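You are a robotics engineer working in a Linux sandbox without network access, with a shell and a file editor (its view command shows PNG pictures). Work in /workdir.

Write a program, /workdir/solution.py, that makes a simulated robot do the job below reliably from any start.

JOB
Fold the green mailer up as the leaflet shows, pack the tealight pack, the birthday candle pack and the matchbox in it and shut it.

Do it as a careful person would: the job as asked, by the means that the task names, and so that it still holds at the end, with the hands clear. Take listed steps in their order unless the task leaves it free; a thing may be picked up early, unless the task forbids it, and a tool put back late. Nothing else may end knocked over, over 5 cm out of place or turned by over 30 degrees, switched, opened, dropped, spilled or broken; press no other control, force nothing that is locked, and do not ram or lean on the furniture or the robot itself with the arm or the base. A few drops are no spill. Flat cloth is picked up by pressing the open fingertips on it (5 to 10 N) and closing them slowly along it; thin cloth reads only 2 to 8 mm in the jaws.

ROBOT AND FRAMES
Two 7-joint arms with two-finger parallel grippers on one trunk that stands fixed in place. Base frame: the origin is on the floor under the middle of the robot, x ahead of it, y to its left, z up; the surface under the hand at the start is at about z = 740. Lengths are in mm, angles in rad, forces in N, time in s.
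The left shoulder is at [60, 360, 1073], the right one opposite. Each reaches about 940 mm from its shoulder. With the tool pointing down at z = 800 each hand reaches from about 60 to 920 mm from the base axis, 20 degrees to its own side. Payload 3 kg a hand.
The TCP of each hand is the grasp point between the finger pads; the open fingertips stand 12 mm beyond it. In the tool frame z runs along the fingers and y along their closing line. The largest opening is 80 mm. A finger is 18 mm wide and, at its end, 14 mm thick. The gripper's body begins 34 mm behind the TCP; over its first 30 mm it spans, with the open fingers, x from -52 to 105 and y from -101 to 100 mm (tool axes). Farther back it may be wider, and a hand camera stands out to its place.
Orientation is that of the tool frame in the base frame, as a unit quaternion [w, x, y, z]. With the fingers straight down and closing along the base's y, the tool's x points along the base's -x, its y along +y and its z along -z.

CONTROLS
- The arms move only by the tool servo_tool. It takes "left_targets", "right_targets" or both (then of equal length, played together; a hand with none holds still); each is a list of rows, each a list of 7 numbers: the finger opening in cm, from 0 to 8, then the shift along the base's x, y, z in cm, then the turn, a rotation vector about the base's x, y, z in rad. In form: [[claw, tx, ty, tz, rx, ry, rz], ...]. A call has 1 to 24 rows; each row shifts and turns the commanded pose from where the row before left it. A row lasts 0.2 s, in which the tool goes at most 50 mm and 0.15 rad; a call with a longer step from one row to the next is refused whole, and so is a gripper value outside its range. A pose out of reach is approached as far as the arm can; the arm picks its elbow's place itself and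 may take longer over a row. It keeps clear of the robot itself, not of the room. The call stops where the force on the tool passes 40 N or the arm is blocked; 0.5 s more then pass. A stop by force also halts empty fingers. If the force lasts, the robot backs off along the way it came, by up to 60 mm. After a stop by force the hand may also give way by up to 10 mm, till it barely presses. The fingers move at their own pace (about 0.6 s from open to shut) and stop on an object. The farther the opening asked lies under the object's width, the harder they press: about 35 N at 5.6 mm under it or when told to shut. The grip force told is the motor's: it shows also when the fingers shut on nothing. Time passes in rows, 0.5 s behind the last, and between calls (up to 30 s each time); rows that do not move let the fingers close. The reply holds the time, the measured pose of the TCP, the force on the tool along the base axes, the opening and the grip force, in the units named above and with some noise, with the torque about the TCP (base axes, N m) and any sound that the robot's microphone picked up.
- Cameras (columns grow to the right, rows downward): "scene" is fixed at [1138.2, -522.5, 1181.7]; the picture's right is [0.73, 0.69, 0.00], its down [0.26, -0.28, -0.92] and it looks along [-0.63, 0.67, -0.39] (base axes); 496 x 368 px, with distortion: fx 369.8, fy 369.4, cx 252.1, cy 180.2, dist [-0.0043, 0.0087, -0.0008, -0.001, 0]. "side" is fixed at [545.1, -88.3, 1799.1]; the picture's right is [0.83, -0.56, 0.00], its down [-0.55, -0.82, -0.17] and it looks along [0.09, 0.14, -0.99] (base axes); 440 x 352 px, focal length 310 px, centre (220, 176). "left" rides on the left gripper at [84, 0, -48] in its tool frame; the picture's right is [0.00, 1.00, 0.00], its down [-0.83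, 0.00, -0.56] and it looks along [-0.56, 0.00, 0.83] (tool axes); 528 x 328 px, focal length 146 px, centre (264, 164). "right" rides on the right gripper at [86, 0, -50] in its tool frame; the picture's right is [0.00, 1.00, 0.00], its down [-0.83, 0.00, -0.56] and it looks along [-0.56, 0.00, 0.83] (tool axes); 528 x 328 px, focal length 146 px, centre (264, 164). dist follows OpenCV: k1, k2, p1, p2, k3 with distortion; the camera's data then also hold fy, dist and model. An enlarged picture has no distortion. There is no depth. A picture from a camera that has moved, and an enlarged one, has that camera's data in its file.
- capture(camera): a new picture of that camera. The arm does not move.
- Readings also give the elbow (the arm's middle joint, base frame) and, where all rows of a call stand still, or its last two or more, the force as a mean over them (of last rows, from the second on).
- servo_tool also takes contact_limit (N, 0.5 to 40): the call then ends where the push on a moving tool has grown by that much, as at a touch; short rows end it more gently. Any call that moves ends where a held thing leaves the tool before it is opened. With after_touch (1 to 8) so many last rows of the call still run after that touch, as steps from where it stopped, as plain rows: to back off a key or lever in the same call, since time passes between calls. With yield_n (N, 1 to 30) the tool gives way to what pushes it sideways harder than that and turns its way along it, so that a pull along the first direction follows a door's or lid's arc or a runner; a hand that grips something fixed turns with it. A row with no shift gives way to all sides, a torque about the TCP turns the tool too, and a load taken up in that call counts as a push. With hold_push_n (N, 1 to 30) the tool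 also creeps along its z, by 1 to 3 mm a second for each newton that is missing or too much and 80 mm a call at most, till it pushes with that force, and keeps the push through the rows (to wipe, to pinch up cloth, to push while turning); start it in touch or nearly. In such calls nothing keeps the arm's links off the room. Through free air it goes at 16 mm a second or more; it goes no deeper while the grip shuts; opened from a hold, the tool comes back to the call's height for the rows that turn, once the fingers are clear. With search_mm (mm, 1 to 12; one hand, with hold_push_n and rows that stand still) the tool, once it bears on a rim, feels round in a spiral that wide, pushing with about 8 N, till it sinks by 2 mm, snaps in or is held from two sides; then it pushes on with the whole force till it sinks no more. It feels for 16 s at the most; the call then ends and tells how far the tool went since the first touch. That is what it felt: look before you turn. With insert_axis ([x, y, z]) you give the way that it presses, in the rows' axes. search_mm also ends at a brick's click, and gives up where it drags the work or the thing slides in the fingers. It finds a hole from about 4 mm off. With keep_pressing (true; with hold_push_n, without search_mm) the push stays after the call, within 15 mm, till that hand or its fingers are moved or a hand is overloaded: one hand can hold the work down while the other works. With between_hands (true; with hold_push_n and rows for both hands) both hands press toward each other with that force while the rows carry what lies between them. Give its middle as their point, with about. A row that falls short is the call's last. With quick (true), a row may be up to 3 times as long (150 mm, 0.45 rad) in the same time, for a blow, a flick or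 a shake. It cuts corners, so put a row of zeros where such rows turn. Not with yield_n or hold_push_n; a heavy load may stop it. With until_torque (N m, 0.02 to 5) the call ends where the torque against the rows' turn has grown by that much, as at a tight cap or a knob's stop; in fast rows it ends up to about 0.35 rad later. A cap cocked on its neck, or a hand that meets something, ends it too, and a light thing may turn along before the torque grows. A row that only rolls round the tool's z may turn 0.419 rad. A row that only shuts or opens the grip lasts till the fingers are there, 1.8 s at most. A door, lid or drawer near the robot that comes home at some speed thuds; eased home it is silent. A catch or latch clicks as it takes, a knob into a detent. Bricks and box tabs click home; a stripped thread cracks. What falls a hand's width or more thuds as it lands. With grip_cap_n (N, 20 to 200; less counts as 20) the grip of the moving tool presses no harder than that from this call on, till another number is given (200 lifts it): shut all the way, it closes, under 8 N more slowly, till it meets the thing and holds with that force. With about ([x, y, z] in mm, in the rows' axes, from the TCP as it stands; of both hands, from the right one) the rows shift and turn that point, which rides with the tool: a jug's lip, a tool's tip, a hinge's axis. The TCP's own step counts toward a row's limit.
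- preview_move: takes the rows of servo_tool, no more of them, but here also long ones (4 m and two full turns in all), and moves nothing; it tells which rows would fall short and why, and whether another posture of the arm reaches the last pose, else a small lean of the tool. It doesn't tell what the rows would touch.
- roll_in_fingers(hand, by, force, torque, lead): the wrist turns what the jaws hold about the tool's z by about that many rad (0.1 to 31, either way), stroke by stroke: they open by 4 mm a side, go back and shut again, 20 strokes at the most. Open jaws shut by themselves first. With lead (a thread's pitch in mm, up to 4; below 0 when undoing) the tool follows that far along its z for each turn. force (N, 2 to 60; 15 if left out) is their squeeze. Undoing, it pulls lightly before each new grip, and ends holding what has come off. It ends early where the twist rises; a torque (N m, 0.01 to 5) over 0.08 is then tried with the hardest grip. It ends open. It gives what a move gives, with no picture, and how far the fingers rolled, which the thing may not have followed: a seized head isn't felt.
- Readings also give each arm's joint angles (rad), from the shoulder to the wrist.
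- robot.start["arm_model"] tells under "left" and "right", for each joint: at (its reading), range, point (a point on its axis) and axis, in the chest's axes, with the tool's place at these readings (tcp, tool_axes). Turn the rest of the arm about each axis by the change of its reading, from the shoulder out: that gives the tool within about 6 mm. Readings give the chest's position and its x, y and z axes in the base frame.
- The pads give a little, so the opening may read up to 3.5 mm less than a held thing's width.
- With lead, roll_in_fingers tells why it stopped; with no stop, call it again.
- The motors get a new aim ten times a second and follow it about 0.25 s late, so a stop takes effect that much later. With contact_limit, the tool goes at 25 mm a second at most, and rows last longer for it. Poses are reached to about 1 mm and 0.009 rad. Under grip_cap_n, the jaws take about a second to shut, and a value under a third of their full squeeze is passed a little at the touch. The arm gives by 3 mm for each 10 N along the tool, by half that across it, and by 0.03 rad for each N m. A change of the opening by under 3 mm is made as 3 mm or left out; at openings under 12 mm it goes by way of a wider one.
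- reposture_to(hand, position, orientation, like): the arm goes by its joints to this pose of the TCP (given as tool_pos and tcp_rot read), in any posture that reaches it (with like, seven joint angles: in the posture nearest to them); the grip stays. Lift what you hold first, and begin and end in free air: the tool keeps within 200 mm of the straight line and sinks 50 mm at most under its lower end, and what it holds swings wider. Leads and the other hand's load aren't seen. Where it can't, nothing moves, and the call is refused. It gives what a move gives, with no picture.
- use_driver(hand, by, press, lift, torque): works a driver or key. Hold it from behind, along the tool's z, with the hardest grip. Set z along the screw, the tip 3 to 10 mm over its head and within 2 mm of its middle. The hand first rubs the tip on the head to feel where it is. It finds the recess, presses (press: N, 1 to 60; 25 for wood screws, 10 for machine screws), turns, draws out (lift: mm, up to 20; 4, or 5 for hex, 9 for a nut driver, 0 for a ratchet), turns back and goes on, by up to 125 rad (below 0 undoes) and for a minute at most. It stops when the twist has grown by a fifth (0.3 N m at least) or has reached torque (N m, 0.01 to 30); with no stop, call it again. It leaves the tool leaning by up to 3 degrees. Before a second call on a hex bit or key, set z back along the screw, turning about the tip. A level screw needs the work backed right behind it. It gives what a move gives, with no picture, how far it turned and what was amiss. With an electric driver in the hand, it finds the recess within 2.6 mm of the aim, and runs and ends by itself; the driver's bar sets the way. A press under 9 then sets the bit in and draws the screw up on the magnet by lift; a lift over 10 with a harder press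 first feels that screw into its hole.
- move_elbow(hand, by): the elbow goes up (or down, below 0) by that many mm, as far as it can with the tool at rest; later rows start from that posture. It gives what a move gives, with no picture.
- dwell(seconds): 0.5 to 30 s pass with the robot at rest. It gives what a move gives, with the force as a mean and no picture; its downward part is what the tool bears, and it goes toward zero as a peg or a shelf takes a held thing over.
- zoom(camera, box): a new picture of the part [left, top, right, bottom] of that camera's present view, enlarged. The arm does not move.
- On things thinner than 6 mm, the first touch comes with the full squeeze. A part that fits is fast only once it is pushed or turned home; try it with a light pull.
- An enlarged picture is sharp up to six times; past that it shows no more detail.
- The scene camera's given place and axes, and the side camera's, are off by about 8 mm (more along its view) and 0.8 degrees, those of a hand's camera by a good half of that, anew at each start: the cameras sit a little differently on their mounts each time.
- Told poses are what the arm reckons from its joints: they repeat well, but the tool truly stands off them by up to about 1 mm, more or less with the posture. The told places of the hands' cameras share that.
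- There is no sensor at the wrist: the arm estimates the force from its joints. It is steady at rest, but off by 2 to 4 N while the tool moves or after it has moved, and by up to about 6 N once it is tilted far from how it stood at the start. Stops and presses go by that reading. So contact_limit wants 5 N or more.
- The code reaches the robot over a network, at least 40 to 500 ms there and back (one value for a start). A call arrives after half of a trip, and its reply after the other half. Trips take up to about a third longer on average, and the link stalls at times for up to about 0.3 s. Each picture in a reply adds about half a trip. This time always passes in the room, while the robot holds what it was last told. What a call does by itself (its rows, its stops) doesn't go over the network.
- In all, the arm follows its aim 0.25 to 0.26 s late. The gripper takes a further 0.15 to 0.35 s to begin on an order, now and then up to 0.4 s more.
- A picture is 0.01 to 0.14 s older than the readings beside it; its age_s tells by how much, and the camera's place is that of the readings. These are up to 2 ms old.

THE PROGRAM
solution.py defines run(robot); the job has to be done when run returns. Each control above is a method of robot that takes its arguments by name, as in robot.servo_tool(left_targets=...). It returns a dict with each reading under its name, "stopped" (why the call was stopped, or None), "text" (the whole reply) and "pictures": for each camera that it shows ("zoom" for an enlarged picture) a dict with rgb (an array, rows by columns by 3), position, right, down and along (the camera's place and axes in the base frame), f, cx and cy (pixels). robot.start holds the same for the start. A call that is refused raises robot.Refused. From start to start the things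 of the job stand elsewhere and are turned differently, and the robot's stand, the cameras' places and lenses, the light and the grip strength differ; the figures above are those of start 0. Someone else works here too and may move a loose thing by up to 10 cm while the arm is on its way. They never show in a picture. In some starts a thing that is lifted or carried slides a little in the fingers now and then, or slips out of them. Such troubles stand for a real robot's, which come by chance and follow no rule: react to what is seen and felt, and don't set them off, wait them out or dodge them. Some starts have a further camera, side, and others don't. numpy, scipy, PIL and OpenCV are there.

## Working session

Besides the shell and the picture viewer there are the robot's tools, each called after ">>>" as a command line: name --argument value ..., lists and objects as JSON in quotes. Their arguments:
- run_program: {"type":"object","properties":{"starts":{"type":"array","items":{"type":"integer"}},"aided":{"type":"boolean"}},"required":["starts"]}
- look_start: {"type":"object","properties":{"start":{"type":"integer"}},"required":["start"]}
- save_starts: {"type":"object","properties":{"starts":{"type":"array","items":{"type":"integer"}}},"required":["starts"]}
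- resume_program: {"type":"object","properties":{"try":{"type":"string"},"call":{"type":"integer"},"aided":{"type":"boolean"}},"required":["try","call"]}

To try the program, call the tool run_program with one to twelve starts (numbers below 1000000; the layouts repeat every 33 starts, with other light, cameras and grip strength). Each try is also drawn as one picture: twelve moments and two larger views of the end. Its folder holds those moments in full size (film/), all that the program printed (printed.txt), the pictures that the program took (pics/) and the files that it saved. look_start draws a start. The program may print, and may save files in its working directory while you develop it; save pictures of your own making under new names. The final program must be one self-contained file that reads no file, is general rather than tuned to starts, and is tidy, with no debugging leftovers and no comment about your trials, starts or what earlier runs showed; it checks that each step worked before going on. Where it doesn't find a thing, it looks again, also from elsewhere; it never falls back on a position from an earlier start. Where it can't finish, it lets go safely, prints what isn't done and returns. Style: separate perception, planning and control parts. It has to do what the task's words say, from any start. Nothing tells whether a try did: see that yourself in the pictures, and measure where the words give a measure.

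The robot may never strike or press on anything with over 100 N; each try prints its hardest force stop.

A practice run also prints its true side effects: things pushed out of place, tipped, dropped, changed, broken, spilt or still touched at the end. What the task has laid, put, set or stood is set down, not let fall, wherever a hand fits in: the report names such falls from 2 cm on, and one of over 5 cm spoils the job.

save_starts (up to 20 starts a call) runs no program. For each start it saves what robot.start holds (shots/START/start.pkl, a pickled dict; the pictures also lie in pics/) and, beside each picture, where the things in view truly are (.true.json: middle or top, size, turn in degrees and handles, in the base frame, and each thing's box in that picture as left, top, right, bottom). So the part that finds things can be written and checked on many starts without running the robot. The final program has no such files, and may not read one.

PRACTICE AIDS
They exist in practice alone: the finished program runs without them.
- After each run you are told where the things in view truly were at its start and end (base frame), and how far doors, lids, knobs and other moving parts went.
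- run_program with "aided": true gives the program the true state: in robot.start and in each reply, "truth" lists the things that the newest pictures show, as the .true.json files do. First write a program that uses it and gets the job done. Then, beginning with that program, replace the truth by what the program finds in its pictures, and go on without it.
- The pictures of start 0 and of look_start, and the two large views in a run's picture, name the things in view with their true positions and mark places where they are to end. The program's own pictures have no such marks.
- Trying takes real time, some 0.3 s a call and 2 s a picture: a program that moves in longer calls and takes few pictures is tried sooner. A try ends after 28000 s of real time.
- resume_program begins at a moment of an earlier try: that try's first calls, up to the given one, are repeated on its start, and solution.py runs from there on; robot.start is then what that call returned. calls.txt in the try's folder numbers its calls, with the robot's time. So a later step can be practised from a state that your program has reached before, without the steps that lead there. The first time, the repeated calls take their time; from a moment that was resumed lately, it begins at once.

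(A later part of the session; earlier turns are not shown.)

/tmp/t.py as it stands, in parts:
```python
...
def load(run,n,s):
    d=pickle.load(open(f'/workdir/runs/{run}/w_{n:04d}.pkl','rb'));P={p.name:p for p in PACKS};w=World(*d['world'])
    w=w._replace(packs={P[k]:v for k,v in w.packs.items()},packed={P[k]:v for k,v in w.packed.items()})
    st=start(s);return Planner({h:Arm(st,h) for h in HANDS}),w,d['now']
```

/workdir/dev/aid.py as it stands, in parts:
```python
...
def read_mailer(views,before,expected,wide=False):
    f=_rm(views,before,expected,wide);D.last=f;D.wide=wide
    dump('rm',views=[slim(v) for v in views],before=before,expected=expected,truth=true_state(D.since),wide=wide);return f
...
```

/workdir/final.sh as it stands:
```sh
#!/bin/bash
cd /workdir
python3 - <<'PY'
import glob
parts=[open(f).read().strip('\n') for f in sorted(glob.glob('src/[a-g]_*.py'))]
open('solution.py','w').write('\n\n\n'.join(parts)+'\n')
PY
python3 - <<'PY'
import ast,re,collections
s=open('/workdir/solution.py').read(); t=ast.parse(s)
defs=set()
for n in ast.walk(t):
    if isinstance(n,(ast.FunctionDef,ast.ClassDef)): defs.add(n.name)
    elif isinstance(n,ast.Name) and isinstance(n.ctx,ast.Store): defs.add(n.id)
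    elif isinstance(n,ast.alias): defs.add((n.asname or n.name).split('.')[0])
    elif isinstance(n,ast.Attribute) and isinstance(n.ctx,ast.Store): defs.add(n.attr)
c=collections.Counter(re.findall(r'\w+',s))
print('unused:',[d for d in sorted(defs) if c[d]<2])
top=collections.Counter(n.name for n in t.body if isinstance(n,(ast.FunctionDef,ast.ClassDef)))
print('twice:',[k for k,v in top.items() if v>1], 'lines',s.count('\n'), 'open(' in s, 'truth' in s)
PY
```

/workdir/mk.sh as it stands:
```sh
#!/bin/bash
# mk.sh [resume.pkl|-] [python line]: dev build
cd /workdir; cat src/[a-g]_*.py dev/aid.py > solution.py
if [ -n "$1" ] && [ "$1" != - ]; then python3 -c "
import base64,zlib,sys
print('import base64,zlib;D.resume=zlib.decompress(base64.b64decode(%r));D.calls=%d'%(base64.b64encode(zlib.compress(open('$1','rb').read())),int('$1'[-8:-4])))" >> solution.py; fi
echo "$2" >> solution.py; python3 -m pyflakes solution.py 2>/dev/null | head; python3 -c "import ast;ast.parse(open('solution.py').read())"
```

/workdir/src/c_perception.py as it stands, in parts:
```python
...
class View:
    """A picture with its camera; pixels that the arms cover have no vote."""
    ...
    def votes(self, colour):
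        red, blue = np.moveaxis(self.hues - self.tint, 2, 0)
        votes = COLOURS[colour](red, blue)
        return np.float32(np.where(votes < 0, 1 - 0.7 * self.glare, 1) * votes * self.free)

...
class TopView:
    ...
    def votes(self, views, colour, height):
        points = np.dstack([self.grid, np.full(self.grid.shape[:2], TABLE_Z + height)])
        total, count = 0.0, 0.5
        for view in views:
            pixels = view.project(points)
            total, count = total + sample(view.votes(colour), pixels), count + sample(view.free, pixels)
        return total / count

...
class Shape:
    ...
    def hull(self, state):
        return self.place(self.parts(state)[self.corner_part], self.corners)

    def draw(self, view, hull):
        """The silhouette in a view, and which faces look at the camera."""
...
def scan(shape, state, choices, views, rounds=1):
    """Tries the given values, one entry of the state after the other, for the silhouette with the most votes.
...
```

View /workdir/runs/111_start23/film.png

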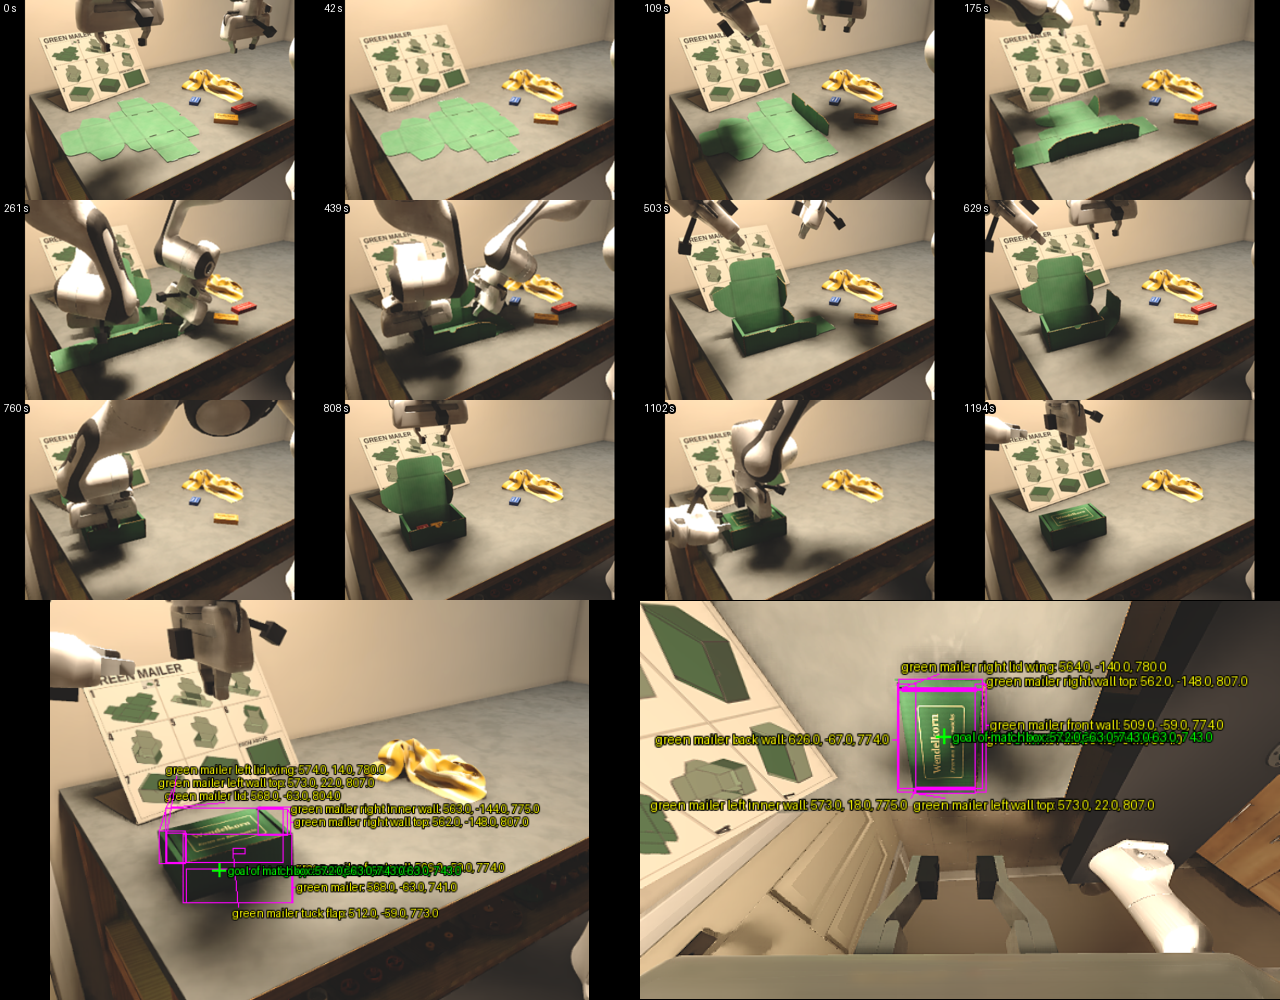

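```bash
cd /workdir; ls runs/111_start23 runs/111_start23/pics | tail -60 | tr '\n' ' '; echo; tail -130 runs/111_start23/calls.txt | cut -c1-150; cat dev/aid.py
```

```text
764_zoom.json 764_zoom.png 765_zoom.json 765_zoom.png 777_zoom.json 777_zoom.png 778_zoom.json 778_zoom.png 779_zoom.json 779_zoom.png 780_zoom.json 780_zoom.png 785_zoom.json 785_zoom.png 786_zoom.json 786_zoom.png 787_zoom.json 787_zoom.png 788_zoom.json 788_zoom.png 801_zoom.json 801_zoom.png 802_zoom.json 802_zoom.png 803_zoom.json 803_zoom.png 804_zoom.json 804_zoom.png 809_zoom.json 809_zoom.png 810_zoom.json 810_zoom.png 811_zoom.json 811_zoom.png 812_zoom.json 812_zoom.png 824_zoom.json 824_zoom.png 825_zoom.json 825_zoom.png 826_zoom.json 826_zoom.png 827_zoom.json 827_zoom.png 833_zoom.json 833_zoom.png 834_zoom.json 834_zoom.png 835_zoom.json 835_zoom.png 836_zoom.json 836_zoom.png 848_zoom.json 848_zoom.png 849_zoom.json 849_zoom.png 850_zoom.json 850_zoom.png 851_zoom.json 851_zoom.png 
669 982.5 s servo_tool
670 985.9 s servo_tool
671 987.5 s servo_tool
672 990.7 s servo_tool
673 994.5 s servo_tool
674 1001.1 s dwell
675 1003.4 s servo_tool
676 1004.5 s servo_tool
677 1006.0 s servo_tool
678 1007.4 s servo_tool
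679 1009.2 s servo_tool
680 1009.3 s zoom
681 1009.5 s zoom
682 1009.6 s zoom
683 1009.8 s zoom
684 1011.4 s reposture_to
685 1012.3 s reposture_to
686 1013.5 s servo_tool
687 1016.1 s servo_tool
688 1016.2 s zoom
689 1016.4 s zoom
690 1016.6 s zoom
691 1016.7 s zoom
692 1018.1 s servo_tool
693 1019.9 s servo_tool
694 1024.7 s servo_tool
695 1027.9 s servo_tool
696 1031.7 s servo_tool
697 1038.3 s dwell
698 1040.5 s servo_tool
699 1042.5 s servo_tool
700 1043.9 s servo_tool
701 1045.3 s servo_tool
702 1047.1 s servo_tool
703 1047.2 s zoom
704 1047.4 s zoom
705 1047.6 s zoom
706 1047.7 s zoom
707 1049.3 s reposture_to
708 1050.1 s reposture_to
709 1051.3 s servo_tool
710 1053.1 s servo_tool
711 1053.2 s zoom
712 1053.4 s zoom
713 1053.6 s zoom
714 1053.8 s zoom
715 1055.1 s servo_tool
716 1056.9 s servo_tool
717 1061.7 s servo_tool
718 1064.9 s servo_tool
719 1068.8 s servo_tool
720 1075.4 s dwell
721 1077.8 s servo_tool
722 1079.0 s servo_tool
723 1080.4 s servo_tool
724 1081.8 s servo_tool
725 1083.6 s servo_tool
726 1083.7 s zoom
727 1083.9 s zoom
728 1084.1 s zoom
729 1084.2 s zoom
730 1085.8 s reposture_to
731 1086.7 s reposture_to
732 1087.9 s servo_tool
733 1089.7 s servo_tool
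734 1089.8 s zoom
735 1090.0 s zoom
736 1090.1 s zoom
737 1090.3 s zoom
738 1091.7 s servo_tool
739 1093.5 s servo_tool
740 1098.4 s servo_tool
741 1101.6 s servo_tool
742 1105.5 s servo_tool
743 1112.1 s dwell
744 1114.6 s servo_tool
745 1115.8 s servo_tool
746 1117.2 s servo_tool
747 1118.6 s servo_tool
748 1120.4 s servo_tool
749 1120.6 s zoom
750 1120.7 s zoom
751 1120.9 s zoom
752 1121.1 s zoom
753 1122.6 s reposture_to
754 1123.5 s reposture_to
755 1124.7 s servo_tool
756 1126.5 s servo_tool
757 1126.6 s zoom
758 1126.8 s zoom
759 1126.9 s zoom
760 1127.1 s zoom
761 1128.6 s servo_tool
762 1130.4 s servo_tool
763 1135.2 s servo_tool
764 1138.4 s servo_tool
765 1142.2 s servo_tool
766 1148.8 s dwell
767 1151.2 s servo_tool
768 1152.5 s servo_tool
769 1153.8 s servo_tool
770 1155.3 s servo_tool
771 1157.1 s servo_tool
772 1157.2 s zoom
773 1157.4 s zoom
774 1157.5 s zoom
775 1157.7 s zoom
776 1159.3 s reposture_to
777 1160.1 s reposture_to
778 1161.3 s servo_tool
779 1163.2 s servo_tool
780 1163.3 s zoom
781 1163.4 s zoom
782 1163.6 s zoom
783 1163.8 s zoom
784 1165.1 s servo_tool
785 1166.9 s servo_tool
786 1171.8 s servo_tool
787 1175.0 s servo_tool
788 1178.8 s servo_tool
789 1185.4 s dwell
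790 1187.8 s servo_tool
791 1189.0 s servo_tool
792 1190.5 s servo_tool
793 1191.9 s servo_tool
794 1193.7 s servo_tool
795 1193.8 s zoom
796 1193.9 s zoom
797 1194.1 s zoom
798 1194.3 s zoom
from scipy import optimize
# ---- dev only
import pickle,time
np.set_printoptions(precision=1,suppress=True,linewidth=200)
TN={'back wall':'back','front wall':'front','left back ear':'back_ear-','right back ear':'back_ear+','left front ear':'front_ear-','right front ear':'front_ear+','left outer wall':'outer-','right outer wall':'outer+','left wall top':'top-','right wall top':'top+','left inner wall':'inner-','right inner wall':'inner+','lid':'lid','left lid wing':'wing-','right lid wing':'wing+','tuck flap':'tuck'}
PIV={'back':(0,59),'front':(0,-59),'outer+':(88.3,0),'outer-':(-88.3,0)}
class D: T={};seen={};calls=0;log=[];job=None;peek=();resume=None
def ab(n): return n.replace('front_ear','fe').replace('back_ear','be').replace('outer','o').replace('inner','i').replace('top','t').replace('wing','w').replace('front','F').replace('back','B')
def short(n): return n.replace('slide the mailer to ','>').replace('the ','').replace('birthday ','').replace(' pack','').replace('stand ','').replace('turn ','').replace('fold ','').replace(' up','').replace(' in','').replace(' wall','').replace('_ear','E').replace(' side','')
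def _take(r):
    for t in r.get('truth',[]) or []:
        n=t['name'].replace('green mailer ','');o=D.T.get(n)
        if o and 'centre' in o and 'centre' in t and n not in TN and n!='green mailer' and not(D.step and D.step.pack and D.step.pack.name==n) and np.linalg.norm(np.subtract(t['centre'],o['centre']))>3 and not(D.job and D.job.world and any(p.name==n for p in D.job.world.packed)): print('  MOVED %s #%d-%d'%(n,D.seen[n],D.calls),np.subtract(t['centre'],o['centre']))
        D.T[n]=t;D.seen[n]=D.calls
D.step=None
_call=Control.call
def call(s,name,**a):
    try: r=_call(s,name,**a)
    except Refusal as e: print('  REFUSED #%d'%D.calls,str(e)[:90]);raise
    D.calls+=1;_take(r)
    if name not in('zoom','capture') and D.job and D.job.world: trace(s,name,a,r)
    if r.get('stopped') and 'as much as' not in r['stopped'] and 'left the tool' not in r['stopped']: print('  STOP #%d'%D.calls,r['stopped'][:100])
    if r.get('heard') and 'click' not in str(r['heard']): print('  heard #%d'%D.calls,str(r['heard'])[:80])
    return r
Control.call=call
def true_state(since):
    T={k:t for k,t in D.T.items() if D.seen[k]>=since}
    if 'green mailer' not in T: return {}
    m=T['green mailer'];A=[(0,0)];B=[m['centre'][:2]]
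    for k,t in T.items():
        if TN.get(k) in PIV: A.append(PIV[TN[k]]);B.append(t['pivot'][:2])
    A,B=np.array(A,float),np.array(B,float)
    v=optimize.least_squares(lambda v:np.r_[(apply(on_table(*v),at_height(A,0))[:,:2]-B).ravel(),v[2]-m['yaw']],[*m['centre'][:2],m['yaw']]).x
    return dict(zip(('x','y','yaw'),v),**{TN[k]:t['now'] for k,t in T.items() if k in TN})
D.note=''
def trace(s,name,a,r):
    w=D.job.world;inv=np.linalg.inv(w.frame);t=true_state(D.calls);T={TN[k]:v['now'] for k,v in D.T.items() if k in TN and D.seen[k]==D.calls}
    o=['#%d'%D.calls,short(D.step.name) if D.step else '',name[:3],D.note or '']+['%s=%.0f'%(ab(n),T[n]) for n in FOLDS if abs(T.get(n,0))>1.5 and not(88.5<T[n]<91.5)]
    if t: o.append('@%.1f,%.1f,%.1f,z%.0f'%(*apply(inv,(t['x'],t['y'],740))[:2],wrap(t['yaw']-w.mailer['yaw']),D.T['green mailer']['centre'][2]-741))
    for h in HANDS:
        p=apply(inv,s.measured(h).p)
        if p[2]<250: o.append('%s(%.0f,%.0f,%.1f)w%.1f f(%.0f,%.0f,%.0f)'%(h[0],*p,s.measured(h).w,*inv[:3,:3]@s.force(h)))
        fr=D.job.arms[h].freedom(s.joints()[h][None])[0]
        if fr<.08: o.append('%sLIM%.2f%s'%(h[0],fr,s.joints()[h].round(1).tolist()))
    o+=[str(r.get('heard') or '')[:40],(r.get('stopped') or '')[:60]]
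    open('trace.txt','a').write(' '.join(filter(None,o))+'\n')
def slim(v):
    return dict(camera=v.camera,rgb=v.rgb.astype(np.uint8),position=v.position,axes=v.axes,f=v.f,centre=v.centre,tint=v.tint,free=v.free.astype(np.uint8))
def dump(kind,**k): pickle.dump(k,open('%s_%04d.pkl'%(kind,D.calls),'wb'))
_rm=read_mailer
def read_mailer(views,before,expected,wide=False):
    f=_rm(views,before,expected,wide);D.last=f;D.wide=wide
    dump('rm',views=[slim(v) for v in views],before=before,expected=expected,truth=true_state(D.since),wide=wide);return f
_lm=Job.locate_mailer
def locate_mailer(s,changes):
    D.since=D.calls+1;b=s.world.mailer;_lm(s,changes);m=s.world.mailer;t=true_state(D.since);f=D.last
    o='ok%.2f%s'%(f.agreement,'W' if D.wide else '')
    if t: o+=' e%.0f,%.0f,%.0f'%(m['x']-t['x'],m['y']-t['y'],wrap(m['yaw']-t['yaw']))
    if 'x' in changes: o+=' at %d,%d,%d'%tuple(s.world.place)
    for n in FOLDS:
        if n in changes and abs(changes[n]-b[n])>8 or abs(m[n]-t.get(n,m[n]))>6 or abs(m[n]-b[n])>8: o+=' %s=%.0f'%(ab(n),m[n])+('/%.0f'%t[n] if n in t and abs(t[n]-m[n])>2 else '')
    D.line+=' '+o
Job.locate_mailer=locate_mailer
D.views=[]
_tk=Eyes.take
def take(s,camera,box=None):
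    v=_tk(s,camera,box);D.views.append(slim(v));return v
Eyes.take=take
def wt(w): return tuple(w._replace(packs={p.name:v for p,v in w.packs.items()},packed={p.name:v for p,v in w.packed.items()}))
_lp=Job.locate_pack
def locate_pack(s,pack,views=None):
    D.views=[];w0=wt(s.world)
    try: _lp(s,pack,views)
    finally: dump('lp',views=D.views+[slim(v) for v in views or []],world=w0,pack=pack.name,truth=D.T.get(pack.name))
    w=s.world;t=D.T.get(pack.name)
    if pack in w.packed: D.line+=' IN %(x).0f,%(y).0f,%(z).0f,%(yaw).0f'%w.packed[pack]+(' true %s'%apply(np.linalg.inv(w.frame),t['centre']) if t else '')
    elif t: p=w.packs[pack];D.line+=' p%.0f,%.0f,%.0f'%(p['x']-t['centre'][0],p['y']-t['centre'][1],wrap(2*(p['yaw']-t['yaw']))/2)
Job.locate_pack=locate_pack
_pf=Job.perform
def perform(s,step):
    D.step=step;D.line='#%d %s'%(D.calls,short(step.name));dump('w',world=wt(s.world),errors=s.eyes.errors,tints=s.eyes.tints,now=s.control.joints())
    try: _pf(s,step)
    finally:
        open('steps.txt','a').write(D.line+'\n')
        if D.loud or step.name==D.prev or 'W' in D.line: print(D.line)
        D.prev=step.name if 'x' not in step.result else None
    if D.stop and D.stop in step.name: raise SystemExit
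Job.perform=perform
D.fake=lambda w:w;D.noside=False;D.stop=None;D.loud=False;D.prev=None
_sv=Job.survey
def survey(s):
    D.line='survey';D.job=s
    if D.resume:
        d=pickle.loads(D.resume);P={p.name:p for p in PACKS};w=World(*d['world'])
        s.world=w._replace(packs={P[k]:v for k,v in w.packs.items()},packed={P[k]:v for k,v in w.packed.items()});s.eyes.errors=d['errors'];s.eyes.tints=d['tints'];s.world=D.fake(s.world);return
    _sv(s);t=true_state(0);m=s.world.mailer
    open('steps.txt','a').write(D.line+'\n');print(len(s.eyes.first),'cams',*(['e%.1f,%.1f,%.1f'%(m['x']-t['x'],m['y']-t['y'],wrap(m['yaw']-t['yaw']))] if t else []))
Job.survey=survey
_ei=Eyes.__init__
def ei(s,control,arms):
    if D.resume:
        P={}
        for c in('scene','side','left','right'):
            try: P[c]=control.picture(c)
            except Failure: pass
        control.readings={**control.readings,'pictures':P}
    if D.noside: control.readings={**control.readings,'pictures':{k:v for k,v in control.readings['pictures'].items() if k!='side'}}
    _ei(s,control,arms)
Eyes.__init__=ei
_pi=Player.__init__
def pi(s,control,eyes,world,step,plan):
    _pi(s,control,eyes,world,step,plan);D.line+=' %s%.1f'%(s.hand[0],plan.score)
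Player.__init__=pi
_pm=Player.play_move
def pm(s,move):
    D.note=move.cue;_pm(s,move);D.note=''
    if 0 and any(k in s.step.name for k in D.peek):
        since=D.calls+1;s.eyes.look(apply(s.world.frame,at_height(rectangle(-150,150,-120,150),50)),30,[c for c in s.eyes.first if c not in HANDS]);t=true_state(since);inv=np.linalg.inv(s.world.frame)
        print('  #%d'%D.calls,move.note,*['%s=%.1f'%(ab(n),t[n]) for n in FOLDS if abs(t.get(n,0))>.5 and (n in('lid','tuck') or not 87<t[n]<94)],t and apply(inv,(t['x'],t['y'],740))[:2],t and '%.0f'%wrap(t['yaw']-s.world.mailer['yaw']),*['%s%s'%(h[0],inv[:3,:3]@s.control.force(h)) for h in HANDS],'w',*[s.control.readings[h+'_width'] for h in HANDS])
Player.play_move=pm
for _n in('aim','check_load'):
    def _w(s,_f=getattr(Player,_n),_n=_n):
        D.views=[]
        try: _f(s)
        finally: dump(_n[0]*2,views=D.views,world=wt(s.world),pack=s.step.pack.name,truth=D.T.get(s.step.pack.name),pose=tuple(s.control.measured(s.hand)),load=s.load)
        p=frame_of(s.world.packs[s.step.pack])[:3,3];D.line+=' %s%s'%(_n[0],(apply(s.correction,p)-p)[:2].round())
    setattr(Player,_n,_w)
_run=run
def run(robot):
    _take(robot.start)
    try: _run(robot)
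    except SystemExit: pass
    except Exception:
        import traceback;print('CRASH',*[l.strip()[:130] for l in traceback.format_exc().split('\n') if l.strip()[:1] not in '~^'][-5:],sep='\n')
```

```bash
cd /workdir && python3 -c "
import cv2,numpy as np
ims=[cv2.imread('runs/111_start23/pics/%d_zoom.png'%i) for i in (848,849,850,851)]
ims=[cv2.resize(i,(int(i.shape[1]*380/i.shape[0]),380)) for i in ims]
W=max(ims[0].shape[1]+ims[1].shape[1],ims[2].shape[1]+ims[3].shape[1])
rows=[np.hstack(ims[:2]),np.hstack(ims[2:])]
cv2.imwrite('/tmp/v.png',np.vstack([np.pad(r,((0,0),(0,W-r.shape[1]),(0,0))) for r in rows]))
"; ./mk.sh - "D.loud=True"
```

```text
(no output)
```

View /tmp/v.png

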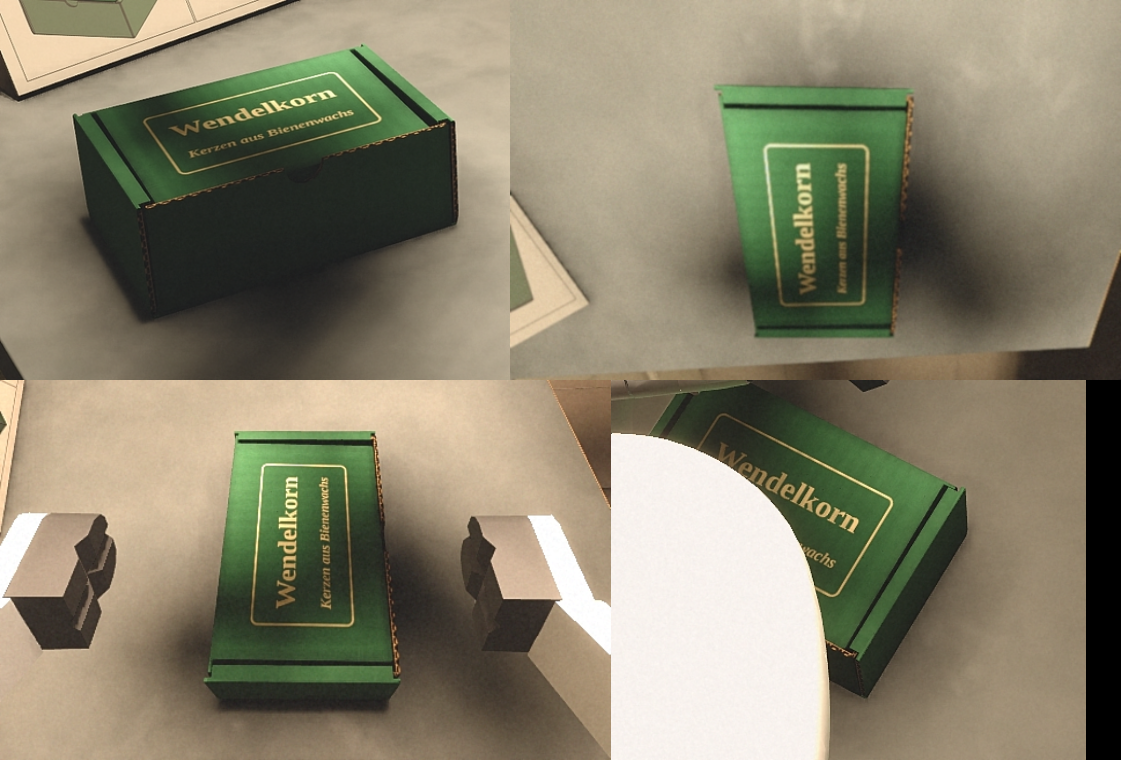

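>>> run_program --starts '[23]' --aided true

```text
start 23: the program ran to its end; ended at 1215 s after 841 calls; force stops 0; side effects: none; picture: runs/112_start23/film.png
truly, at the start (base frame, mm): green mailer middle [558.0, -202.0, 741.0], turned -8.0 degrees; tealight pack middle [417.0, -422.0, 749.0], turned -137.0 degrees; green mailer inside top [558.0, -198.0, 743.0], turned -8.0 degrees; birthday candle pack middle [440.0, -543.0, 748.0], turned 86.0 degrees; matchbox middle [598.0, -435.0, 748.0], turned 125.0 degrees; green mailer left back ear middle [460.0, -97.0, 741.0], turned to 0.0 degrees (shut 90.0, open 0.0); green mailer left front ear middle [435.0, -275.0, 741.0], turned to -0.0 degrees (shut 90.0, open 0.0); green mailer left lid wing middle [483.0, -7.0, 741.0], turned to 0.0 degrees (shut 90.0, open 0.0); green mailer front wall middle [545.0, -292.0, 741.0], turned to 0.0 degrees (shut 90.0, open 0.0); yellow tea towel middle [682.0, -607.0, 761.0], its own corners [[777.0, -525.0, 741.0], [730.0, -614.0, 741.0], [734.0, -697.0, 741.0], [509.0, -550.0, 741.0]], 24% lying open; green mailer left wall top middle [402.0, -180.0, 741.0], turned to 0.0 degrees (shut 90.0, open 0.0); green mailer left inner wall middle [367.0, -175.0, 741.0], turned to 0.0 degrees (shut 90.0, open 0.0); green mailer left outer wall middle [438.0, -185.0, 741.0], turned to -0.0 degrees (shut 90.0, open 0.0); green mailer back wall middle [570.0, -111.0, 741.0], turned to -0.0 degrees (shut 90.0, open 0.0); green mailer lid middle [583.0, -22.0, 741.0], turned to -0.0 degrees (shut 90.0, open 0.0); green mailer right front ear middle [655.0, -306.0, 741.0], turned to -0.0 degrees (shut 90.0, open 0.0)
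truly, at the end (base frame, mm): green mailer middle [572.0, -65.0, 741.0], turned -97.0 degrees; tealight pack middle [566.0, -86.0, 752.0], turned 171.0 degrees; green mailer inside top [576.0, -65.0, 743.0], turned -97.0 degrees; birthday candle pack middle [575.0, -41.0, 751.0], turned 172.0 degrees; matchbox middle [566.0, -86.0, 770.0], turned 173.0 degrees; green mailer lid middle [573.0, -65.0, 804.0], turned to 91.5 degrees (shut 90.0, open 0.0); green mailer right wall top middle [561.0, -149.0, 807.0], turned to 87.6 degrees (shut 90.0, open 0.0); green mailer left wall top middle [583.0, 20.0, 807.0], turned to 88.4 degrees (shut 90.0, open 0.0); green mailer front wall middle [513.0, -57.0, 774.0], turned to 89.6 degrees (shut 90.0, open 0.0); green mailer tuck flap middle [516.0, -57.0, 773.0], turned to 88.1 degrees (shut 90.0, open 0.0); green mailer right lid wing middle [563.0, -141.0, 780.0], turned to 89.1 degrees (shut 90.0, open 0.0); green mailer left lid wing middle [583.0, 12.0, 780.0], turned to 89.5 degrees (shut 90.0, open 0.0); green mailer back wall middle [630.0, -72.0, 774.0], turned to 90.8 degrees (shut 90.0, open 0.0); green mailer right inner wall middle [562.0, -145.0, 775.0], turned to 91.7 degrees (shut 90.0, open 0.0); green mailer left inner wall middle [582.0, 16.0, 775.0], turned to 91.0 degrees (shut 90.0, open 0.0); green mailer right outer wall middle [561.0, -152.0, 774.0], turned to 89.6 degrees (shut 90.0, open 0.0)
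truly, parts that move: green mailer left back ear turns from 90 (shut) to 0 (open) degrees: 0 at the start, -1.2 to 131.9 on the way, 89.5 at the end; green mailer left front ear turns from 90 (shut) to 0 (open) degrees: -0 at the start, -27.8 to 134.7 on the way, 89.5 at the end; green mailer left lid wing turns from 90 (shut) to 0 (open) degrees: 0 at the start, 0 to 152.4 on the way, 89.5 at the end; green mailer front wall turns from 90 (shut) to 0 (open) degrees: 0 at the start, 0 to 148.3 on the way, 89.6 at the end; green mailer left wall top turns from 90 (shut) to 0 (open) degrees: 0 at the start, -0.8 to 91.2 on the way, 88.4 at the end; green mailer left inner wall turns from 90 (shut) to 0 (open) degrees: 0 at the start, -0.2 to 128.3 on the way, 91 at the end; green mailer left outer wall turns from 90 (shut) to 0 (open) degrees: -0 at the start, -0.8 to 90.4 on the way, 89.6 at the end; green mailer back wall turns from 90 (shut) to 0 (open) degrees: -0 at the start, -0 to 103.5 on the way, 90.8 at the end
4 cams e-0.4,0.4,0.3
#50 front r1.0 ok0.93 e-1,1,0 F=87 fe+=-9/-12 fe-=-10/-12
#87 >a wing r1.1 ok0.77 e-0,0,0 at 510,-88,-97
#111 a wing r1.0 ok0.95 e0,-0,-0 w+=63
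#138 back r1.0 ok0.84 e-0,1,-0 B=75 lid=-6 w+=39/44
#170 backE- l1.0 ok0.91 e0,-0,0 be-=77
#199 frontE- l1.0 ok0.84 e-0,0,-0 fe-=75/78
#225 raise- l0.6 ok0.80 e0,1,0 fe-=75/84 o-=48 t-=15/0 i-=17/36
#263 roll- l1.0 ok0.85 e-0,1,0 B=90 fe-=90 be-=90 o-=90 t-=90 i-=90
#310 >backE+ r1.0 ok0.67 e0,1,-0 at 560,-59,-98
#335 backE+ r1.0 ok0.85 e0,0,-0 be+=72 w+=82/86
#365 frontE+ r1.0 ok0.77 e1,0,-1 fe+=81/88
#394 raise+ r1.0 ok0.65 e1,1,-0 fe+=81/88 be+=72/84 o+=48 t+=17/0 i+=13/36
#429 roll+ r1.0 ok0.79 e0,0,-0 fe+=90 be+=90 o+=90 t+=90/88 i+=90
#474 pack candle r1.0 a[-1. -3.] c[-1.  0.] ok0.59 e0,-0,1 IN -24,2,3,89 true [-23.7   0.7  11. ]
#518 pack tealight r1.0 a[-1.  1.] c[0. 0.] ok0.61 e-1,-0,0 IN 15,-0,3,75 true [21.9 -1.8 12. ]
Trying to pack the matchbox: a move was stopped: stopped in row 17 (right hand): the held thing left the tool; the commanded pose is now the measured one.
#560 pack matchbox r1.0 a[0. 0.] ok0.77 e-0,0,-0 p1,0,0
#591 pack matchbox l0.9 a[0. 0.] c[-0.  0.] ok0.63 e-0,-0,0 IN 22,-3,22,90 true [21.6 -2.1 30. ]
#631 wing- l1.0 ok0.56 e0,-1,0 w-=88
#653 wing+ r1.0 ok0.65 e-1,-1,1
#675 tuck flap r1.0 ok0.60 e-1,0,-0 lid=-17/-21 tuck=67
#700 shut lid r1.0 ok0.65 e-2,-1,0 lid=79/91 tuck=89
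#730 shut lid r1.1 ok0.60 e-1,-1,0 lid=79/91
Trying to shut the lid: the hand met something.
#752 shut lid r1.1 ok0.60 e-1,-1,0 lid=79/92
#772 shut lid r1.1 ok0.63 e-1,-1,0 lid=79/91
#795 shut lid r1.1 ok0.63 e-1,-1,0 lid=79/91
#818 shut lid r1.1 ok0.62 e-1,-1,-0 lid=78/92
Stopped: could not shut the lid. Still to do: shut the lid.
```

```bash
cd /workdir && ./final.sh && ls runs/112_start23/rm_* | tail -8; ls dev; cat > /tmp/o.py <<'EOF'
import sys,pickle,numpy as np,cv2
sys.path.insert(0,'/workdir')
from solution import *
def unslim(d):
    v=View(d['camera'],dict(rgb=d['rgb'],position=d['position'],right=d['axes'][0],down=d['axes'][1],along=d['axes'][2],f=d['f'],cx=d['centre'][0]+.5,cy=d['centre'][1]+.5))
    v.tint=d['tint'];v.free=np.float32(d['free']);return v
if __name__=='__main__':
    d=pickle.load(open(sys.argv[1],'rb'));views=[unslim(v) for v in d['views']]
    f=read_mailer(views,d['before'],d['expected'],d['wide'])
    print({k:round(float(v),1) for k,v in f.state.items()});print({k:round(float(v),1) for k,v in f.spread.items()},f.agreement);print(d['truth'])
    ims=[]
    for v in views:
        im=np.uint8(v.rgb[...,::-1]).copy()
        vo=v.votes('green');im2=np.uint8(np.dstack([128+127*vo]*3))
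        for st,c in((f.state,(0,0,255)),({**f.state,**d['truth']},(255,255,0))):
            m=MAILER.draw(v,MAILER.hull(st))[0]
            for I in(im,im2): cv2.drawContours(I,cv2.findContours(m,cv2.RETR_EXTERNAL,cv2.CHAIN_APPROX_NONE)[0],-1,c,1)
        ims.append(np.vstack([cv2.resize(I,(int(I.shape[1]*340/I.shape[0]),340)) for I in(im,im2)]))
    cv2.imwrite('/tmp/v.png',np.hstack(ims[:3]))
EOF
python /tmp/o.py $(ls runs/112_start23/rm_* | tail -6 | head -1)
```

```text
unused: []
twice: [] lines 2369 True False
runs/112_start23/rm_0675.pkl
runs/112_start23/rm_0700.pkl
runs/112_start23/rm_0730.pkl
runs/112_start23/rm_0752.pkl
runs/112_start23/rm_0772.pkl
runs/112_start23/rm_0795.pkl
runs/112_start23/rm_0818.pkl
runs/112_start23/rm_0841.pkl
aa.py
aall.py
aid.py
chk.py
drawl.py
e1.py
e10.py
e11.py
e2.py
e3.py
e4.py
e5.py
e6.py
e7.py
e8.py
e9.py
ed.py
exp.py
f.sh
geo.py
kin.py
lay.py
ld.py
lib0.py
mkworlds.py
off.py
old_ear.py
p1.py
p2.py
reflow.py
rmall.py
rmtest.py
rnd.py
seq.py
sim.py
util.py
worlds.pkl
x1.py
x2.py
x3.py
x4.py
x5.py
x6.py
x7.py
x8.py
{'front': 90.7, 'back': 89.5, 'lid': 79.0, 'tuck': 89.0, 'front_ear+': 90.0, 'back_ear+': 90.0, 'outer+': 90.0, 'top+': 90.0, 'inner+': 90.0, 'wing+': 87.8, 'front_ear-': 90.0, 'back_ear-': 90.0, 'outer-': 90.0, 'top-': 90.0, 'inner-': 90.0, 'wing-': 89.3, 'x': 566.5, 'y': -65.6, 'yaw': -97.0}
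{'x': 0.5, 'y': 0.2, 'yaw': 0.2, 'front': 0.6, 'back': 0.5, 'lid': 0.9, 'tuck': 2.7, 'wing+': 8.0, 'wing-': 8.0} 0.6516203703703703
{'x': np.float64(568.7358350306648), 'y': np.float64(-64.59518702053573), 'yaw': np.float64(-97.11917882667076), 'wing-': 89.5, 'front': 89.5, 'top-': 88.4, 'inner-': 91.0, 'back': 90.9, 'lid': 91.4, 'outer+': 89.6, 'top+': 87.7, 'tuck': 88.2, 'wing+': 89.1, 'inner+': 91.7}
```

View /tmp/v.png

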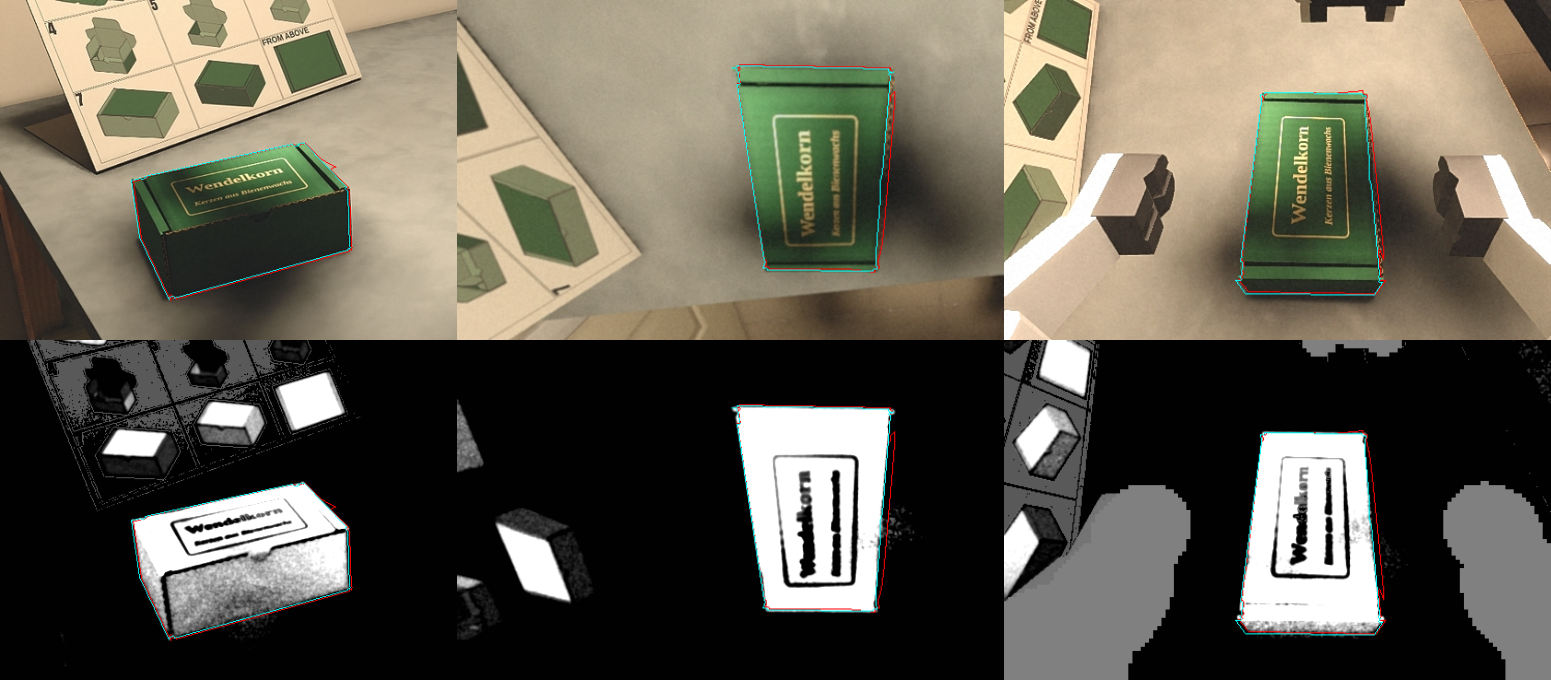

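```bash
cd /workdir && cp /tmp/o.py dev/ov.py && cat > dev/lidall.py <<'EOF'
import sys,glob,pickle,numpy as np
sys.path.insert(0,'/workdir');sys.path.insert(0,'/workdir/dev')
from ov import *
from multiprocessing import Pool
def job(p):
    try: d=pickle.load(open(p,'rb'))
    except Exception: return None
    if d['expected']['lid']<85 or 'lid' not in d['truth'] or d['truth']['lid']<55: return None
    views=[unslim(v) for v in d['views']]
    f=read_mailer(views,d['before'],d['expected'],d['wide'])
    st=f.state
    ms=[scan(MAILER,{**st,'lid':a},{},views)[0] for a in (60,65,70,74,78,82,86,91)]
    return '%s n%d true %.0f fit %.0f a%.2f '%(p[5:],len(views),d['truth']['lid'],st['lid'],f.agreement)+' '.join('%5.0f'%(m-ms[-1]) for m in ms)
if __name__=='__main__':
    ps=[]
    for r in sorted(glob.glob('runs/*')):
        ps+=sorted(glob.glob(r+'/rm_*.pkl'))[-6:]
    with Pool(4) as P:
        for o in P.imap(job,ps):
            if o: print(o,flush=True)
EOF
nproc; OMP_NUM_THREADS=1 timeout 560 python dev/lidall.py
```

```text
2
082_start8/rm_0652.pkl n4 true 76 fit 77 a0.59 -6241 -4308 -2432 -1122  -132  -227  -338     0
082_start8/rm_0655.pkl n6 true 76 fit 76 a0.69 -10210 -7087 -3963 -1554   -62    15  -338     0
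083_start8/rm_0667.pkl n4 true 75 fit 78 a0.60 -6634 -4551 -2564 -1157   -36   -94  -272     0
083_start8/rm_0670.pkl n6 true 75 fit 77 a0.68 -7965 -5274 -2712  -822   409   115  -256     0
084_start8/rm_0672.pkl n4 true 91 fit 88 a0.63 -13062 -10700 -8122 -5958 -3852 -1933  -666     0
089_start1/rm_0735.pkl n4 true 76 fit 75 a0.63 -6745 -4373 -1983  -439   143  -195  -330     0
089_start1/rm_0753.pkl n4 true 91 fit 85 a0.68 -10668 -8607 -6392 -4346 -2428 -1227  -454     0
093_start0/rm_0775.pkl n4 true 91 fit 88 a0.68 -14848 -12100 -9071 -6478 -4293 -2405 -1029     0
093_start5/rm_0901.pkl n4 true 91 fit 85 a0.68 -9843 -7772 -5571 -3863 -2280 -1112  -412     0
093_start6/rm_0731.pkl n4 true 91 fit 88 a0.49 -11603 -9728 -7599 -5862 -4161 -2521 -1097     0
093_start6/rm_0736.pkl n6 true 91 fit 99 a0.66 -11163 -8906 -6628 -4797 -2948 -1331  -502     0
096_start2/rm_0956.pkl n4 true 91 fit 85 a0.69 -10716 -8701 -6325 -4478 -2562 -1342  -501     0
096_start3/rm_0769.pkl n4 true 91 fit 87 a0.63 -13869 -11203 -8096 -5476 -3304 -1858  -694     0
096_start4/rm_0718.pkl n4 true 91 fit 89 a0.67 -14238 -11616 -8617 -6176 -3768 -2170  -908     0
098_start10/rm_0853.pkl n4 true 91 fit 85 a0.57 -8765 -7273 -5597 -4118 -2684 -1399  -473     0
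098_start11/rm_0743.pkl n4 true 91 fit 88 a0.63 -12287 -10257 -7912 -5804 -3590 -1722  -611     0
098_start14/rm_0706.pkl n4 true 75 fit 76 a0.67 -6948 -4790 -2457  -896   -74  -152  -273     0
098_start14/rm_0724.pkl n4 true 91 fit 84 a0.62 -12233 -9999 -7559 -5585 -3549 -1509  -416     0
098_start14/rm_0742.pkl n4 true 91 fit 83 a0.60 -12916 -10666 -8236 -6179 -4130 -2036  -465     0
098_start14/rm_0760.pkl n4 true 91 fit 83 a0.62 -12915 -10654 -8237 -6208 -4165 -2053  -460     0
098_start14/rm_0778.pkl n4 true 91 fit 83 a0.61 -12496 -10309 -7865 -5864 -3757 -1730  -436     0
098_start14/rm_0796.pkl n4 true 91 fit 83 a0.58 -11622 -9330 -6912 -4901 -2886 -1057  -411     0
103_start12/rm_0775.pkl n4 true 76 fit 77 a0.68 -5168 -3107 -1276   -62   639   376   -24     0
103_start12/rm_0801.pkl n4 true 74 fit 74 a0.64 -3399 -1695  -114   873   814   296   -72     0
103_start12/rm_0823.pkl n4 true 75 fit 75 a0.67 -3993 -2115  -419   674   791   290   -71     0
103_start12/rm_0845.pkl n4 true 75 fit 75 a0.66 -4025 -2134  -455   668   887   383    -8     0
103_start12/rm_0868.pkl n4 true 77 fit 77 a0.67 -5456 -3338 -1352    -6   680   360   -39     0
103_start12/rm_0891.pkl n4 true 75 fit 75 a0.67 -3698 -1956  -334   718   811   351   -54     0
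104_start12/rm_0774.pkl n4 true 91 fit 88 a0.69 -13050 -10715 -8031 -5755 -3492 -1834  -815     0
105_start13/rm_0771.pkl n4 true 91 fit 89 a0.53 -14790 -12223 -9384 -6784 -4416 -2272 -1071     0
105_start14/rm_0698.pkl n4 true 91 fit 80 a0.72 -12056 -9720 -7355 -5250 -3202 -1270  -444     0
105_start14/rm_0720.pkl n4 true 91 fit 83 a0.71 -12018 -9845 -7478 -5396 -3277 -1255  -488     0
105_start15/rm_0701.pkl n4 true 92 fit 88 a0.68 -13747 -11536 -8786 -6491 -4008 -2141  -947     0
105_start16/rm_0720.pkl n4 true 91 fit 86 a0.67 -12783 -10638 -8076 -5834 -3516 -1809  -607     0
105_start17/rm_0778.pkl n4 true 91 fit 82 a0.58 -10907 -8762 -6228 -4096 -2058 -1077  -467     0
105_start9/rm_0776.pkl n4 true 91 fit 83 a0.67 -12239 -10043 -7652 -5549 -3144 -1325  -521     0
107_start1000/rm_0677.pkl n3 true 91 fit 86 a0.64 -11287 -9226 -6903 -4892 -2985 -1166  -451     0
107_start1009/rm_0685.pkl n3 true 91 fit 87 a0.72 -12698 -10430 -8169 -6214 -4153 -2348  -582     0
110_start1002/rm_0729.pkl n4 true 91 fit 87 a0.72 -13744 -11557 -8977 -6720 -4425 -2124  -712     0
110_start1008/rm_0779.pkl n4 true 91 fit 88 a0.67 -14550 -12047 -9110 -6702 -4234 -2075  -859     0
110_start992/rm_0787.pkl n4 true 91 fit 89 a0.64 -15820 -13346 -10358 -7898 -5260 -2696 -1062     0
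110_start995/rm_0708.pkl n3 true 91 fit 87 a0.68 -13171 -11044 -8670 -6642 -4536 -2495  -557     0
110_start996/rm_0737.pkl n3 true 91 fit 80 a0.63 -10833 -8803 -6385 -4567 -2572 -1146  -510     0
110_start997/rm_0713.pkl n4 true 91 fit 85 a0.66 -10873 -8769 -6729 -4838 -2818 -1183  -468     0
112_start23/rm_0730.pkl n4 true 91 fit 79 a0.65 -10450 -7801 -6001 -4423 -2905 -1350  -461     0
112_start23/rm_0752.pkl n4 true 91 fit 79 a0.60 -9895 -7552 -5670 -4149 -2622 -1061  -472     0
112_start23/rm_0772.pkl n4 true 92 fit 79 a0.60 -10198 -7795 -6070 -4436 -2973 -1467  -427     0
112_start23/rm_0795.pkl n4 true 91 fit 79 a0.63 -8548 -6300 -4405 -3000 -1539  -805  -444     0
112_start23/rm_0818.pkl n4 true 91 fit 79 a0.63 -8569 -6198 -4353 -2888 -1427  -803  -445     0
112_start23/rm_0841.pkl n4 true 92 fit 78 a0.62 -8602 -6097 -4393 -2885 -1428  -823  -448     0
```

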